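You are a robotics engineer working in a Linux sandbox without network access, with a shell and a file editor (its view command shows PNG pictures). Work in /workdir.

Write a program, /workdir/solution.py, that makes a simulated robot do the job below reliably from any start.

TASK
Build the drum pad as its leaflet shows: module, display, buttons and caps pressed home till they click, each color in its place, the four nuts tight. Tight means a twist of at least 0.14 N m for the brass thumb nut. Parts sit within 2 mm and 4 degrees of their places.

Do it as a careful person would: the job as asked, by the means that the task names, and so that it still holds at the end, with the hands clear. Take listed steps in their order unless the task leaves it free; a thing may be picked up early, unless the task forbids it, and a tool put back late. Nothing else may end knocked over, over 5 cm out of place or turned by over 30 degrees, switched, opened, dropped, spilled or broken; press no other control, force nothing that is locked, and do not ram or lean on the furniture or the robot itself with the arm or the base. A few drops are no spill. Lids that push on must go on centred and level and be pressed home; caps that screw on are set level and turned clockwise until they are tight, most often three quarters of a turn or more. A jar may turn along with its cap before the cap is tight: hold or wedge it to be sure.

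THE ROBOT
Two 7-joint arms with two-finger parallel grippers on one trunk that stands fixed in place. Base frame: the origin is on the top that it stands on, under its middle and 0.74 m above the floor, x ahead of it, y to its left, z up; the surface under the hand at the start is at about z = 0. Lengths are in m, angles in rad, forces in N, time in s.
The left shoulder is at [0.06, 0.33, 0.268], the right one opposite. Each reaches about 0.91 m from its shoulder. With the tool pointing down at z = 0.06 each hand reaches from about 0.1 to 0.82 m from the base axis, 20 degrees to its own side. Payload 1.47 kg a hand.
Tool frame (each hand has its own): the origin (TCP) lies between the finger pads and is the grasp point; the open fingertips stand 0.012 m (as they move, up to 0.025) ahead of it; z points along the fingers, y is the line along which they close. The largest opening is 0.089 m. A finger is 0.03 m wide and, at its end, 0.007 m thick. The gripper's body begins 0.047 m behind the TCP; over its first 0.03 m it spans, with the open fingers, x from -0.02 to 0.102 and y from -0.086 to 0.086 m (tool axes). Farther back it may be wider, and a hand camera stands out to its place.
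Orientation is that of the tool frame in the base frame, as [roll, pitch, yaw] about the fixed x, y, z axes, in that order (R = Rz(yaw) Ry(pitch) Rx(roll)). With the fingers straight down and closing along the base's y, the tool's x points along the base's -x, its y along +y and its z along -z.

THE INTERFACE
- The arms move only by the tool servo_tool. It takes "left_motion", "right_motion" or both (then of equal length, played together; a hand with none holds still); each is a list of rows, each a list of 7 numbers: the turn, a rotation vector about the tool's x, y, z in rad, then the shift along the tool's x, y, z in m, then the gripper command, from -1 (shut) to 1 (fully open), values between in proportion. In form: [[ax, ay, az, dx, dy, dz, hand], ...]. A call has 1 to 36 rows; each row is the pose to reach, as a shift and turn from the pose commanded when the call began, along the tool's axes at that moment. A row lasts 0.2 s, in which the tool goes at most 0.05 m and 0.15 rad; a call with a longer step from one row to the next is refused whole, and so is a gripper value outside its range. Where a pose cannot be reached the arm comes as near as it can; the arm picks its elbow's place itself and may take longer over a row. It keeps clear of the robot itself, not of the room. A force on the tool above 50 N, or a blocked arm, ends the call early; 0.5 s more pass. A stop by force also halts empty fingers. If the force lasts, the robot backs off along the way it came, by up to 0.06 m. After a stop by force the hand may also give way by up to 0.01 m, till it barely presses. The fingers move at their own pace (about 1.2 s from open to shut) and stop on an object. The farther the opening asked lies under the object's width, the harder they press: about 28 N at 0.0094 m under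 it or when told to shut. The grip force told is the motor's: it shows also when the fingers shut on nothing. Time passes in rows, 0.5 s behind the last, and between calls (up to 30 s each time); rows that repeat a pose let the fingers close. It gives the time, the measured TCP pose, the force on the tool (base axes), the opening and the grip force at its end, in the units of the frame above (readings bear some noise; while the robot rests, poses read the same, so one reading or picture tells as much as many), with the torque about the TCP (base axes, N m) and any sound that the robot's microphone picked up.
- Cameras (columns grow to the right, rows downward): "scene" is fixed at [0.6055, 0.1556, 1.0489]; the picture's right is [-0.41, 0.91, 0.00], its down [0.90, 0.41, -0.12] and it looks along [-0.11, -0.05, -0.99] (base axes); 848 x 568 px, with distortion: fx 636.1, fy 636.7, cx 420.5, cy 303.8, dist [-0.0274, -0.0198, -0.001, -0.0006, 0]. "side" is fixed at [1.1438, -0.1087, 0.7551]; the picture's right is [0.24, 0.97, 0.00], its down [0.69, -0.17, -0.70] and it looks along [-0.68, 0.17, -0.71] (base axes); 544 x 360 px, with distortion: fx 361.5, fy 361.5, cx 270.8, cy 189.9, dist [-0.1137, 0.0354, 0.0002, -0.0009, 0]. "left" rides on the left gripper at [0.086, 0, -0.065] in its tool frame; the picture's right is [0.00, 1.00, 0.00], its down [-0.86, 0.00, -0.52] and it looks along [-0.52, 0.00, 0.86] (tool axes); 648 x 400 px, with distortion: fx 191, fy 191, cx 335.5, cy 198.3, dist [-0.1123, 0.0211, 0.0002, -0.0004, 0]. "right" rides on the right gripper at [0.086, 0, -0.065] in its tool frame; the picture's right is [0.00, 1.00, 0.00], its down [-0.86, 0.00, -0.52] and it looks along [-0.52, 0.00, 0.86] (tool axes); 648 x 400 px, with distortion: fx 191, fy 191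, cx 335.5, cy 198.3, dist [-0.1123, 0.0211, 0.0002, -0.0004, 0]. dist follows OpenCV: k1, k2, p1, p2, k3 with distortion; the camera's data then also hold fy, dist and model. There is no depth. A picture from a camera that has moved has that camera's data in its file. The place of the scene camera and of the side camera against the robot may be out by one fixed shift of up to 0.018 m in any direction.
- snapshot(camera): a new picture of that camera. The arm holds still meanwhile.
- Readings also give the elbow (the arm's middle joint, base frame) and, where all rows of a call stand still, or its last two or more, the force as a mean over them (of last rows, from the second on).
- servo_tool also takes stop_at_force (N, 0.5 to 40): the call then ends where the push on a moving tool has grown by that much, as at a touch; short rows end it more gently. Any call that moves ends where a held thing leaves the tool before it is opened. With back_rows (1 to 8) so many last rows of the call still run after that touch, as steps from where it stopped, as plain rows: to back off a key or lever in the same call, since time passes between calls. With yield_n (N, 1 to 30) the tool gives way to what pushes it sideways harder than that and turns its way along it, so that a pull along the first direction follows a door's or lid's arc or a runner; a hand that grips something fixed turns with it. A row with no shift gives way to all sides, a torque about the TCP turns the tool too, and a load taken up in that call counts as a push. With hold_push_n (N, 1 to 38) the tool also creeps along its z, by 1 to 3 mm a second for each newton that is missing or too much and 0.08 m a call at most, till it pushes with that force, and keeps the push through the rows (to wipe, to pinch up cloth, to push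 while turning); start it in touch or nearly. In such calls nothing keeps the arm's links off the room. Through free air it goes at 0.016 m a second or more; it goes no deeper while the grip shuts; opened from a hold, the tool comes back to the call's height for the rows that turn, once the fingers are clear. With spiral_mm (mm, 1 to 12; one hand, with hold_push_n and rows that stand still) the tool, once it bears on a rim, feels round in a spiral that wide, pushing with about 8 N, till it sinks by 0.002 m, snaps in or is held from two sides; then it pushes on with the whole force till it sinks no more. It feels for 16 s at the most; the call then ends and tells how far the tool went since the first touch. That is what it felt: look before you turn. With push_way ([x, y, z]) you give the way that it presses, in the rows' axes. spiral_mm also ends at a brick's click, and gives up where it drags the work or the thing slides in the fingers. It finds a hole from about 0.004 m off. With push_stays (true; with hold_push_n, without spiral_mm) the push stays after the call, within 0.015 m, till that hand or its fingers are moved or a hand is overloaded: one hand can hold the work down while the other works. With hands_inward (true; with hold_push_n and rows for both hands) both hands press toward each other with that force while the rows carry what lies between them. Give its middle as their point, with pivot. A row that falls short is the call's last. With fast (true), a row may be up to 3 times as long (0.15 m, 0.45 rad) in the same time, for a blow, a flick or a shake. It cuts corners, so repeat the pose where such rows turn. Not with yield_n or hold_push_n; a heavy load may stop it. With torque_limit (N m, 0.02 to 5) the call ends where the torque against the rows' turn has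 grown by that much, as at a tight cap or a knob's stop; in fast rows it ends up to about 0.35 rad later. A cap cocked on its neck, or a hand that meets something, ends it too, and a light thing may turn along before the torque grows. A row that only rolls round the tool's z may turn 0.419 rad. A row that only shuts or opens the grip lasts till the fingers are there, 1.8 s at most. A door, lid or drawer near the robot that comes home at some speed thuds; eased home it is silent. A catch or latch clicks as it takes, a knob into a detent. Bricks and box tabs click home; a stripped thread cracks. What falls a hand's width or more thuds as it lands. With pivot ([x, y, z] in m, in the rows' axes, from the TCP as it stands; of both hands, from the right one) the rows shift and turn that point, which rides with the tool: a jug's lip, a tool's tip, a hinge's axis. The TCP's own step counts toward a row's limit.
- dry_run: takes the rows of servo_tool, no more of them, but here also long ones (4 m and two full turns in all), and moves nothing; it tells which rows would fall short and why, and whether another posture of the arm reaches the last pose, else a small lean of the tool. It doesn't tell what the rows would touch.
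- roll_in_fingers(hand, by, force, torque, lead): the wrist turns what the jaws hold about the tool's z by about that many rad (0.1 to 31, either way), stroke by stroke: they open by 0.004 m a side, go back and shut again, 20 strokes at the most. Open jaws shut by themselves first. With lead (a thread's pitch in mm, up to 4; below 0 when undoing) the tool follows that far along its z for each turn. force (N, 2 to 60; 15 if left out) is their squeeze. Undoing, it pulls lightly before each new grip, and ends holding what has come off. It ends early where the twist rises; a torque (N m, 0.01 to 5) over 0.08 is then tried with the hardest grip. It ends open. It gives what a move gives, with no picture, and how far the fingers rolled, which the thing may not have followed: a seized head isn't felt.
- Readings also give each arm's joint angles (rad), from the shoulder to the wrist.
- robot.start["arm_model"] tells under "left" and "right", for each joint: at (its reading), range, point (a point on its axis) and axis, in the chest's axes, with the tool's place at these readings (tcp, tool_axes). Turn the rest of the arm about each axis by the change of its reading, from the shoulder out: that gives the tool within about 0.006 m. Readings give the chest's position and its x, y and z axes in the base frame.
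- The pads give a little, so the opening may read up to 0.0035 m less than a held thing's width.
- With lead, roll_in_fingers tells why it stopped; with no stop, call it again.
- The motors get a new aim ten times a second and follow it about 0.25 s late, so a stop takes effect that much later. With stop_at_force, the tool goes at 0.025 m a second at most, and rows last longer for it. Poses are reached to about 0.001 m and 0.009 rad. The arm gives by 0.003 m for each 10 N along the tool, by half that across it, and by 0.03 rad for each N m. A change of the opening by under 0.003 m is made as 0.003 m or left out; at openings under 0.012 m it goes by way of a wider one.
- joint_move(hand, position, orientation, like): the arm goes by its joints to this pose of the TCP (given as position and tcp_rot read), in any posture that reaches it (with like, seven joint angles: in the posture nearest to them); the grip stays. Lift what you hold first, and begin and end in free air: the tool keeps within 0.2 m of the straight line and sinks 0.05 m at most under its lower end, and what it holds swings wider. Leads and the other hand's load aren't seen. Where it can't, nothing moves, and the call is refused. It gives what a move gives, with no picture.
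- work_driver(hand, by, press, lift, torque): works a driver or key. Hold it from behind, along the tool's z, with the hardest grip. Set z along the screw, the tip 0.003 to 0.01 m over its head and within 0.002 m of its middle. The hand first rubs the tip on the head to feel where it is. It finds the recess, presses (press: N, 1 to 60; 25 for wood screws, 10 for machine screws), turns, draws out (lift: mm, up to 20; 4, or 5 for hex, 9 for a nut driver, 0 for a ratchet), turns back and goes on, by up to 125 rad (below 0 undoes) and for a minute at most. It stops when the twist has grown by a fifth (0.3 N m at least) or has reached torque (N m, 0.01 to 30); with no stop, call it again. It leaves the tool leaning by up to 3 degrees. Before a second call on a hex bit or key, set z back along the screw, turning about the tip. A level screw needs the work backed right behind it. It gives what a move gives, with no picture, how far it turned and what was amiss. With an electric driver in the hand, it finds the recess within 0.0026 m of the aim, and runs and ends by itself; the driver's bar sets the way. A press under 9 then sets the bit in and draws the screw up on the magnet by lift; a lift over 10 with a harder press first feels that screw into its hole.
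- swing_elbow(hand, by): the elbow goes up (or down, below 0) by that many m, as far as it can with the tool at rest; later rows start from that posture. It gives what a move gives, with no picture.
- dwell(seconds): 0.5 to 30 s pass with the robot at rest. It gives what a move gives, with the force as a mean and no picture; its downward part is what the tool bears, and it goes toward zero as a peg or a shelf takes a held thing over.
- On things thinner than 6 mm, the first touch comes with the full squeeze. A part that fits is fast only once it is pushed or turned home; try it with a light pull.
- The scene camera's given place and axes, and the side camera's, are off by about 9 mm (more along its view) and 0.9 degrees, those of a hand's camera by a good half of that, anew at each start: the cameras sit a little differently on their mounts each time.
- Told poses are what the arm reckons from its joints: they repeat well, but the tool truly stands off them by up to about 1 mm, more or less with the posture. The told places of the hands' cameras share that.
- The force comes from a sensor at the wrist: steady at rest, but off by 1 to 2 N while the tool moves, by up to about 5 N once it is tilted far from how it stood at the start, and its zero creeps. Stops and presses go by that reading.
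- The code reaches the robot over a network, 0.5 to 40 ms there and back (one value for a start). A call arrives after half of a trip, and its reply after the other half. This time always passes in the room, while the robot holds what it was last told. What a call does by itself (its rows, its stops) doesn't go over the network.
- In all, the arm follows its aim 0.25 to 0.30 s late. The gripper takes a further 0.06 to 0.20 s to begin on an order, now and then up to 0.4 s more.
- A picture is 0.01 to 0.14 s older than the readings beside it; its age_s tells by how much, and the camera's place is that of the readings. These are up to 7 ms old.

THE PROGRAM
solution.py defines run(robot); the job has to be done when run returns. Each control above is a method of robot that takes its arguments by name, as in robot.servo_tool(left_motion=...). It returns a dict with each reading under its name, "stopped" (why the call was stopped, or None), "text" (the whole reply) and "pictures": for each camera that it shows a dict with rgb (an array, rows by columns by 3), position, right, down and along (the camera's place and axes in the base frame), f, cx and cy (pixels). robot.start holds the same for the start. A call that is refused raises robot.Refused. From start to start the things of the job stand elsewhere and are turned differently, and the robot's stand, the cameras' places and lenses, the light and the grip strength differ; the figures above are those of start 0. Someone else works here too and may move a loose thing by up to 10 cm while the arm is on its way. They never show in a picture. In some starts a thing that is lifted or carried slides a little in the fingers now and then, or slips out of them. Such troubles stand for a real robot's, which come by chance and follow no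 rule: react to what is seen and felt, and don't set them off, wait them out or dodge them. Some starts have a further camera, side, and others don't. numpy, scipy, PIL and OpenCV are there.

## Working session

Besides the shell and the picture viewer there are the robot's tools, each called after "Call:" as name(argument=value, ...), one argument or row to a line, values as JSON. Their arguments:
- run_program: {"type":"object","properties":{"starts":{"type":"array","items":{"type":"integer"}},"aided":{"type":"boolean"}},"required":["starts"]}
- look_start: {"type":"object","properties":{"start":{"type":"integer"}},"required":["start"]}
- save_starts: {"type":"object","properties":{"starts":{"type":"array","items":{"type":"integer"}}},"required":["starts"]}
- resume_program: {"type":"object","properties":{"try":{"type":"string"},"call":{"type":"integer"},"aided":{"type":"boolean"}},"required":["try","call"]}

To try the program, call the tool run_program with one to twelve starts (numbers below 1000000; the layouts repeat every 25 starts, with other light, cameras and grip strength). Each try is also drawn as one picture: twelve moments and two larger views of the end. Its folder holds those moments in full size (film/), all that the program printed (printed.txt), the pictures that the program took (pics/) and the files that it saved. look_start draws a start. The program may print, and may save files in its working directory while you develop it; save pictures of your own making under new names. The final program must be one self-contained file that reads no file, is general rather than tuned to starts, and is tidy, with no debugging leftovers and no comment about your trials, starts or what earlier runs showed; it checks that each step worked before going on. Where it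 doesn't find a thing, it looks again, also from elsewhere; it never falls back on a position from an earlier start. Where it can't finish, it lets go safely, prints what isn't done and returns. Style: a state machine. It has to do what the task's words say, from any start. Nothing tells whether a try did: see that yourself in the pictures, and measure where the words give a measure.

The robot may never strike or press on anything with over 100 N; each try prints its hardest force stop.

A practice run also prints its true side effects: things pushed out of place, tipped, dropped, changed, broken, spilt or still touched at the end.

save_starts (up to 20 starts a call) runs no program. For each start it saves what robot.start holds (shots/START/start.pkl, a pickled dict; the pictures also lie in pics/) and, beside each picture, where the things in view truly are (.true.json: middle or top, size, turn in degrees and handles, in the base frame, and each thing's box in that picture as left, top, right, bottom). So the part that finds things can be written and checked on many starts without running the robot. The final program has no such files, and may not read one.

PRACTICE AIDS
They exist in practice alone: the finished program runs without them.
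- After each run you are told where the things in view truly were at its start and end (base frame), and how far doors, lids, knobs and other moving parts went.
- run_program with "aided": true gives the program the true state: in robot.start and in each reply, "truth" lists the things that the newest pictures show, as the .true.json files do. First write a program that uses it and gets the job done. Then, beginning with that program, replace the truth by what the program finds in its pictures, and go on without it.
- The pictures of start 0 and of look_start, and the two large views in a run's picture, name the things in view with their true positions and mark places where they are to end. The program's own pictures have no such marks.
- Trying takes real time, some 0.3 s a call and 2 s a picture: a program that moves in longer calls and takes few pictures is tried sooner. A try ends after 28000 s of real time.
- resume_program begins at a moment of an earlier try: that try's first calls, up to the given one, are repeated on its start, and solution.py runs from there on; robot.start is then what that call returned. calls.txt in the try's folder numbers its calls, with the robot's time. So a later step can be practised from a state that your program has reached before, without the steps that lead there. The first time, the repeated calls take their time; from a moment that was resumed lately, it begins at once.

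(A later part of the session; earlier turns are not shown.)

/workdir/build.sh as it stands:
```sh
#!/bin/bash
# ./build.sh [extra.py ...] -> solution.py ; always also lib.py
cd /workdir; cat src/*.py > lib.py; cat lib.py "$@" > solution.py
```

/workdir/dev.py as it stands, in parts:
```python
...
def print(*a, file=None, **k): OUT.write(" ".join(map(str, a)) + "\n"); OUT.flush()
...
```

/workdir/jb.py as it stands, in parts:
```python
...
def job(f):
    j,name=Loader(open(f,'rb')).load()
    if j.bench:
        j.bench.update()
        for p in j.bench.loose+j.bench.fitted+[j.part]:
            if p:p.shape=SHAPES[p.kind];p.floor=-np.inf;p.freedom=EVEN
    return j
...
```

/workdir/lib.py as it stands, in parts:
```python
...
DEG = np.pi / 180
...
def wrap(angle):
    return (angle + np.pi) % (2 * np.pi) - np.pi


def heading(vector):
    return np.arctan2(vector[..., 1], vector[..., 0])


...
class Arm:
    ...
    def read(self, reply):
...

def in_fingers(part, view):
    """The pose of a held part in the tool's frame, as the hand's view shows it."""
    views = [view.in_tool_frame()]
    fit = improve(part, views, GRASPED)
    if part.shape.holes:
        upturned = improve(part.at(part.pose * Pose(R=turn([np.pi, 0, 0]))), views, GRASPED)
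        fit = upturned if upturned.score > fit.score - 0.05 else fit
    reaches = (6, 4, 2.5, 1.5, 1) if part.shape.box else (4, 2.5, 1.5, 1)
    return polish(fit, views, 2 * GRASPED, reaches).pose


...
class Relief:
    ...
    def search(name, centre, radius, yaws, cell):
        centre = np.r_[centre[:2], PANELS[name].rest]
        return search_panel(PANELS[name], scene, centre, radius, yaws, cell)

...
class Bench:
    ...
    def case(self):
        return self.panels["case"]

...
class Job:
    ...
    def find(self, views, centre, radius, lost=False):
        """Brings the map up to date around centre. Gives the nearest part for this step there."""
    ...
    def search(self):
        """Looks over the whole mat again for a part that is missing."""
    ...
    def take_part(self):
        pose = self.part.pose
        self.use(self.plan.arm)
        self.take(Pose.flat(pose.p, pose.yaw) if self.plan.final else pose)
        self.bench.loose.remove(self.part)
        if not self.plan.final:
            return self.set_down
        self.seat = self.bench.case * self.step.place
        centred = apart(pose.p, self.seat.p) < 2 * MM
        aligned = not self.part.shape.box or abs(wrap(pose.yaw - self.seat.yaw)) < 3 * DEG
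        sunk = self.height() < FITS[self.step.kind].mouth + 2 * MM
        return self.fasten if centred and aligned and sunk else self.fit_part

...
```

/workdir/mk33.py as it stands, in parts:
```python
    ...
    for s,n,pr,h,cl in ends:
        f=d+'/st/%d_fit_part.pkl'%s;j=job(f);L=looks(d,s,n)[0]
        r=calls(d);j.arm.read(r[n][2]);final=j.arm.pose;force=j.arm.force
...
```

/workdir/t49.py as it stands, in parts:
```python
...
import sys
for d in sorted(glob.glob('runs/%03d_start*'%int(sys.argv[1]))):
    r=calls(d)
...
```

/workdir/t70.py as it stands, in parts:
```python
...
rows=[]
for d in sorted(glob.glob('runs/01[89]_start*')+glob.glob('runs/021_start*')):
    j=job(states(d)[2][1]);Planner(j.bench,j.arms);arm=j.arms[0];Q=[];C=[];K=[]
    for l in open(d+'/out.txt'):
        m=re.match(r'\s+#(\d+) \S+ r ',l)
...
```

View /workdir/v/a.png

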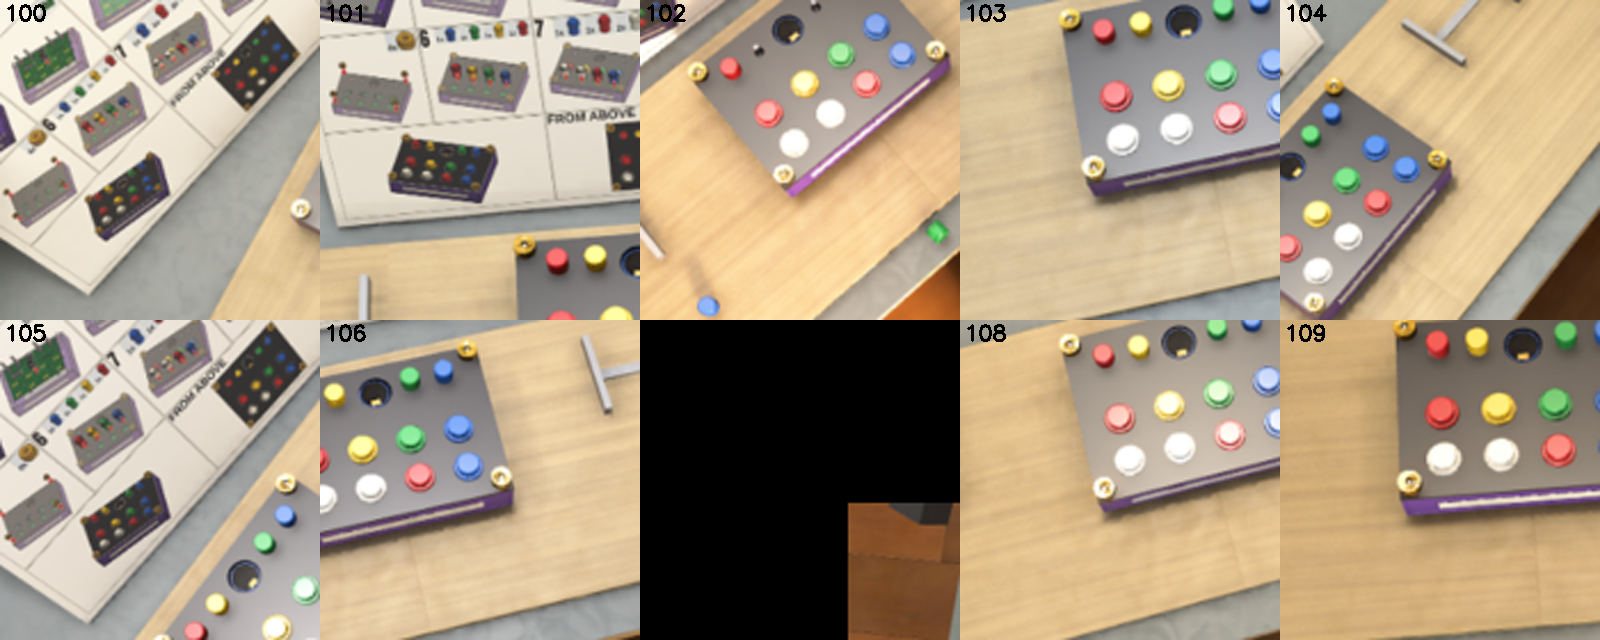

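```bash
cd /workdir && ls runs/026_start100/pics | sort -n | head -5; cat > endsheet.py <<'E'
# endsheet.py RUN : the last unmarked moment of each try, cropped round the case
import sys,glob,cv2,json,numpy as np
ims=[]
Y={0:-.018,2:-.09,9:-.014,12:-.05}
for d in sorted(glob.glob('runs/%03d_start*'%int(sys.argv[1])),key=lambda d:int(d.split('start')[1])):
    fs=sorted(glob.glob(d+'/film/*.png'));im=cv2.imread(fs[-1]);f0=cv2.imread(fs[0]).astype(np.float32);f=im.astype(np.float32)
    sat=(f.max(2)-f.min(2))/(f.max(2)+1);b,g,r=f[...,0],f[...,1],f[...,2]
    new=np.abs(f-f0).sum(2)>90
    m=[cv2.GaussianBlur((new&x).astype(np.float32),(0,0),30) for x in ((g>1.3*r)&(g>1.1*b),(b>1.4*r)&(b>1.1*g),(r>1.5*g)&(r>170)&(b>0.8*g))]
    k=np.unravel_index((m[0]*m[1]*m[2]**2).argmax(),new.shape)
    im=cv2.copyMakeBorder(im,90,90,90,90,0)[k[0]:k[0]+180,k[1]:k[1]+180]
    im=cv2.resize(im,(300,300),interpolation=cv2.INTER_CUBIC);cv2.putText(im,d.split('start')[1],(4,20),0,0.7,(0,0,0),2);ims.append(im)
ims+=[0*ims[0]]*(-len(ims)%5)
cv2.imwrite('v/a.png',np.vstack([np.hstack(ims[i:i+5]) for i in range(0,len(ims),5)]))
E
python3 endsheet.py 26
```

```text
000_left.json
000_left.png
000_right.json
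000_right.png
000_scene.json
```

View /workdir/v/a.png

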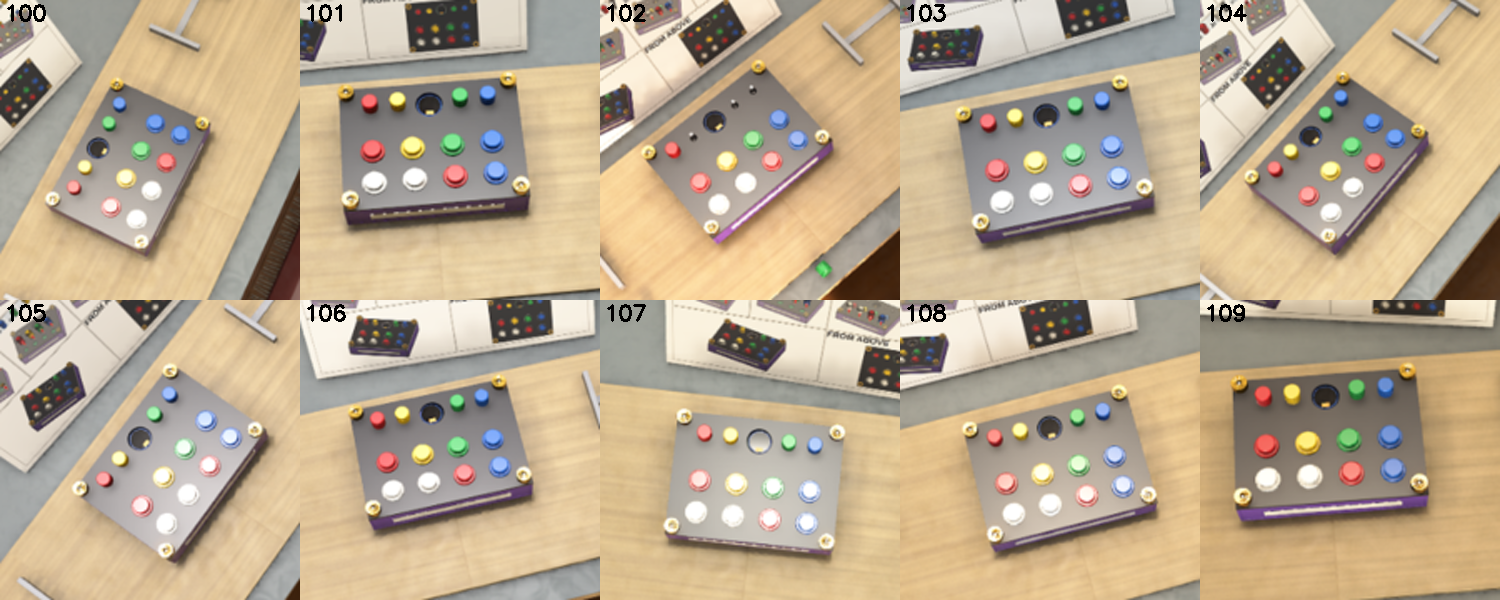

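```bash
cd /workdir && cat > t72.py <<'E'
from jb import *
import re
KIND=sys.argv[1]
for d in sorted(glob.glob('runs/01[89]_start*')+glob.glob('runs/021_start*')):
    L=open(d+'/out.txt').read().splitlines();r=None
    for i,l in enumerate(L):
        if l.startswith('STATE') and 'fit_part' in l and KIND in l:
            k=int(l.split()[1][1:]);B=[]
            for x in L[i+1:]:
                if x.startswith('STATE'):break
                B.append(x)
            h=[x for x in B if x.startswith('  height')]
            if not h:continue
            j=job(d+'/st/%d_fit_part.pkl'%k);xy=np.array(re.search(r'xy \[(.*)\]',h[0])[1].split(),float)
            R=j.plan.put.R;uv=j.bench.case.R.T@R@np.r_[xy,0]
            pr=[float(re.search(r'floor (\S+)',x)[1])-2 for x in B if x.startswith('  pressed')]
            held=[x for x in B if x.startswith('  held')][0];inf=[x for x in B if 'in_fingers' in x][0]
            print(d[-2:],j.arm.side[0],'tool yaw in kit %4d'%(wrap(heading(R[:,0])-j.bench.case.yaw)/DEG),'uv',uv[:2].round(1),'tool',xy.round(1),inf[13:],held[held.find('yaw'):],np.round(pr,1))
E
OMP_NUM_THREADS=1 python3 t72.py display | sed 's/  */ /g'
```

```text
50 l tool yaw in kit 90 uv [-1.2 0.9] tool [ 0.9 -1.2] [ -0. -14.5] yaw 13.59 [7.6 7.6 7.7 7.8 7.7 7.5 7.6]
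50 l tool yaw in kit 90 uv [-1. 2.1] tool [ 2.1 -1. ] [-0.3 -8.2] yaw 9.28 [7.3 7.4 7.3 7.3 7.5 7.3 7.2]
50 l tool yaw in kit 90 uv [-1.3 1.6] tool [ 1.6 -1.3] [-0.5 -8. ] yaw 9.78 [7.6 7. 7.3 7.4 7.2 7.3 7.1]
50 l tool yaw in kit 90 uv [-1.1 1.2] tool [ 1.2 -1.2] [ -0.3 -16. ] yaw 17.13 [7.6 7.6 7.5 7.6 7.3 7.4 7.4]
50 l tool yaw in kit 90 uv [-0.6 0.5] tool [ 0.5 -0.6] [ -0.1 -12.6] yaw 13.21 [7.8 7.7 7.6 7.6 7.7 7.5 7.3]
50 l tool yaw in kit 90 uv [-1.2 1.1] tool [ 1.1 -1.2] [ -0.6 -10.1] yaw 10.76 [7.4 7.2 7.4 7.3 7.3 7.5 7.3]
50 l tool yaw in kit 90 uv [-1.7 1.1] tool [ 1.1 -1.8] [ 0.8 -16. ] yaw 17.26 [7.6 7.6 7.8 7.6 7.6 7.5 7.4]
50 l tool yaw in kit 90 uv [-0.7 -0.4] tool [-0.4 -0.7] [-0.2 15.7] yaw 0.78 [-0.6]
51 l tool yaw in kit -90 uv [0.3 0.8] tool [-0.8 -0.3] [-0.3 1.2] yaw -1.15 [ 6. 7.5 6.3 6.5 -0.5]
52 l tool yaw in kit -90 uv [0.2 0.1] tool [-0.1 -0.2] [ 0. -3.8] yaw 0.74 [-0.8]
53 r tool yaw in kit 90 uv [ 0.3 -0.1] tool [-0.1 0.3] [ 0.1 -0.5] yaw 0.47 [6.3]
54 l tool yaw in kit 90 uv [-0.7 1.3] tool [ 1.3 -0.7] [-0.3 1.9] yaw -3.59 [6.9 6.9 6.9 6.7 6.8 7. 6.9]
54 l tool yaw in kit 90 uv [0.4 0.5] tool [0.5 0.4] [-0.2 -5.1] yaw 1.18 [-0.4]
55 l tool yaw in kit 90 uv [-1.1 1.8] tool [ 1.8 -1.2] [-0.3 -4.9] yaw 2.56 [6.9 6.9 6.7 7.6 6.4 6.7 6.8]
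55 l tool yaw in kit 89 uv [-1.6 2. ] tool [ 2. -1.6] [-0.4 10.2] yaw -8.38 [7.1 7.5 7.4 7.3 7.3 7.2 7.2 7.1 7.1 7.2 7.1]
55 r tool yaw in kit -90 uv [ 0.8 -0.4] tool [ 0.4 -0.8] [ 0.1 -1.6] yaw -0.30 [0.5]
56 r tool yaw in kit -90 uv [ 0.1 -0.3] tool [ 0.3 -0.2] [ 0.4 -0.2] yaw -1.12 [0.8]
57 l tool yaw in kit -90 uv [ 0.1 -0.2] tool [ 0.2 -0.1] [-0.3 -1.1] yaw -0.63 [-0.3]
58 r tool yaw in kit -90 uv [0.2 0.1] tool [-0.1 -0.2] [-0.2 1.9] yaw -0.87 [-0.6]
59 l tool yaw in kit 90 uv [ 0.8 -0.1] tool [-0.1 0.8] [-0.3 -4.4] yaw 2.54 [ 7.2 6.3 -0.4]
60 l tool yaw in kit 90 uv [-1.6 0.7] tool [ 0.7 -1.6] [-0.1 -5.2] yaw -3.19 [7.2 6.8 7.3 7.2 7.7 7.8 7.7]
60 l tool yaw in kit 90 uv [ 0.3 -0.9] tool [-0.9 0.2] [-0.2 -2.2] yaw -1.99 [0.8]
61 r tool yaw in kit -90 uv [-0.4 -0.3] tool [0.3 0.4] [0.1 0.4] yaw 0.52 [-0.3]
62 l tool yaw in kit -90 uv [-0.4 0.8] tool [-0.8 0.4] [-0.3 0.4] yaw 0.36 [ 6.4 6.9 6.2 6.8 -0.7]
63 l tool yaw in kit -90 uv [-0.3 0.1] tool [-0.1 0.3] [0.2 0.7] yaw -0.47 [-0.3]
64 l tool yaw in kit -90 uv [ 0.4 -1.5] tool [ 1.5 -0.4] [0.5 3.3] yaw 5.57 [7. 7.5 7.1 7. 7.4 7.2 7.2]
64 l tool yaw in kit -89 uv [1. 0.1] tool [-0. -1.] [-0.1 5. ] yaw 1.08 [-0.7]
65 l tool yaw in kit -90 uv [0.4 0.1] tool [-0.1 -0.4] [-0.3 -1.3] yaw 0.17 [-0.8]
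66 l tool yaw in kit -90 uv [-0.6 0. ] tool [0. 0.6] [-0.1 -0.8] yaw -0.33 [6.4]
67 l tool yaw in kit -90 uv [ 1.2 -1.2] tool [ 1.2 -1.2] [-0.3 -4.4] yaw -4.86 [7. 6.7 6.5 7.5 6.7 6.9 6.6]
67 l tool yaw in kit -89 uv [0.1 0. ] tool [-0. -0.1] [-0.1 -3.6] yaw -1.12 [-0.6]
68 l tool yaw in kit -90 uv [-0.7 -2.9] tool [2.9 0.7] [-0.9 0.3] yaw -13.25 [7.1 7. 7. 7.2 7. 6.9 6.9]
68 l tool yaw in kit -89 uv [-0.2 -3.4] tool [3.4 0.2] [-0.1 -3.6] yaw -9.36 [6.9 6.7 6.8 6.7 6.7 6.5 6.7 6.9 6.6 6.6 6.6]
68 l tool yaw in kit -90 uv [ 0.3 -0.3] tool [ 0.3 -0.3] [ 0.3 -2.5] yaw 0.58 [-0.7]
69 r tool yaw in kit 90 uv [-0.5 -0.5] tool [-0.5 -0.5] [-0.4 -0.7] yaw 0.36 [-0.3]
70 l tool yaw in kit 90 uv [ 0.1 -0.1] tool [-0.1 0.1] [-0.9 -0.3] yaw 0.38 [-0.6]
71 l tool yaw in kit -90 uv [-0.5 -0.2] tool [0.2 0.5] [-0.1 -0.2] yaw 1.05 [-0.6]
72 l tool yaw in kit -90 uv [ 0.5 -0.2] tool [ 0.2 -0.5] [-0. 2.2] yaw -1.28 [ 6.7 7.2 7.8 7.3 7.7 -0.7]
73 l tool yaw in kit 90 uv [-0.3 -0.5] tool [-0.5 -0.3] [-0.8 6.5] yaw -0.33 [-0.9]
74 l tool yaw in kit -90 uv [0.5 0.4] tool [-0.4 -0.5] [-0.1 0.9] yaw -0.77 [ 6.1 7.6 7.3 6.4 -0.7]
77 r tool yaw in kit -90 uv [-0.6 0.1] tool [-0.1 0.6] [-0.1 1.1] yaw -1.23 [6.4 6.4 0.5]
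80 l tool yaw in kit -90 uv [-0.5 1. ] tool [-1. 0.5] [-0.7 8.3] yaw 0.68 [ 7. 7. 7.3 -1. ]
81 r tool yaw in kit -90 uv [-0.8 -0.4] tool [0.4 0.8] [-0.2 2.6] yaw -1.04 [ 7.1 5.9 -0.5]
84 r tool yaw in kit -90 uv [-0.1 0.7] tool [-0.6 0.1] [-0.1 -0.7] yaw -1.17 [6.5 7. 7.2 0. ]
92 r tool yaw in kit -90 uv [-1.1 -0.3] tool [0.3 1.1] [ 0.2 -0.2] yaw -0.61 [ 6.1 7.4 -0.5]
```

```bash
cd /workdir; ls; ./build.sh; md5sum solution.py final_v1.py; wc solution.py; diff final_v1.py solution.py
```

```text
base.py
build.sh
cal.py
dev.py
disp.pkl
ds.py
e1.py
e2.py
ed.py
endsheet.py
final_v1.py
fitdev.py
fits18.pkl
fits19.pkl
gaps.pkl
ih.py
inhand.pkl
jb.py
leaf.pkl
lean.pkl
lean2.pkl
lg
lib.py
lib_before_wrap.py
mk33.py
nuts.pkl
o1.txt
o2.txt
o34.pkl
o36.pkl
out.txt
panels.pkl
par1.pkl
pics
rec.py
runs
shots
show.sh
sm
solution.py
src
src_c6
src_c8
src_c9
start0
t.py
t10.py
t11.py
t12.py
t13.py
t14.py
t15.py
t16.py
t2.py
t20.py
t21.py
t22.py
t23.py
t24.py
t25.py
t26.py
t27.py
t28.py
t29.py
t3.py
t30.py
t31.py
t32.py
t33.py
t34.py
t35.py
t36.py
t37.py
t38.py
t39.py
t4.py
t40.py
t41.py
t42.py
t43.py
t44.py
t45.py
t46.py
t47.py
t48.py
t49.py
t5.py
t50.py
t51.py
t52.py
t53.py
t54.py
t55.py
t56.py
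t57.py
t58.py
t59.py
t6.py
t60.py
t61.py
t62.py
t63.py
t64.py
t65.py
t66.py
t67.py
t68.py
t69.py
t7.py
t70.py
t71.py
t72.py
t8.py
t9.py
truth.py
unused.py
v
vis.py
0118437cab94a4af3c500cacddd8230c  solution.py
5eb6bc7df4063323a409e525c3317d7f  final_v1.py
  2213  12895 105292 solution.py
1517a1518
> GRAZING = 30
1565,1566c1566,1568
<         easy &= (gap > 0) & (clear > 0.105)
<         cost = (30 * ramp(gap, 0.025, 0) ** 2 + 4 * ramp(clear, 0.16, 0.1)
---
>         easy &= (gap > -6 * MM) & (clear > 0.105)
>         cost = (GRAZING * ramp(gap, 0.025, 0) ** 2 + 45 * ramp(gap, 0, -6 * MM)
>                 + 4 * ramp(clear, 0.16, 0.1)
1593c1595
<             routes.append((np.isinf(self.strain(arm, tools, relief)[1:-1]).sum(), tools))
---
>             routes.append(((self.strain(arm, tools, relief)[1:-1] > GRAZING).sum(), tools))
1728c1730
<                         for k in np.flatnonzero(cost + extra < 99)]
---
>                         for k in np.flatnonzero(np.isfinite(cost + extra))]
```

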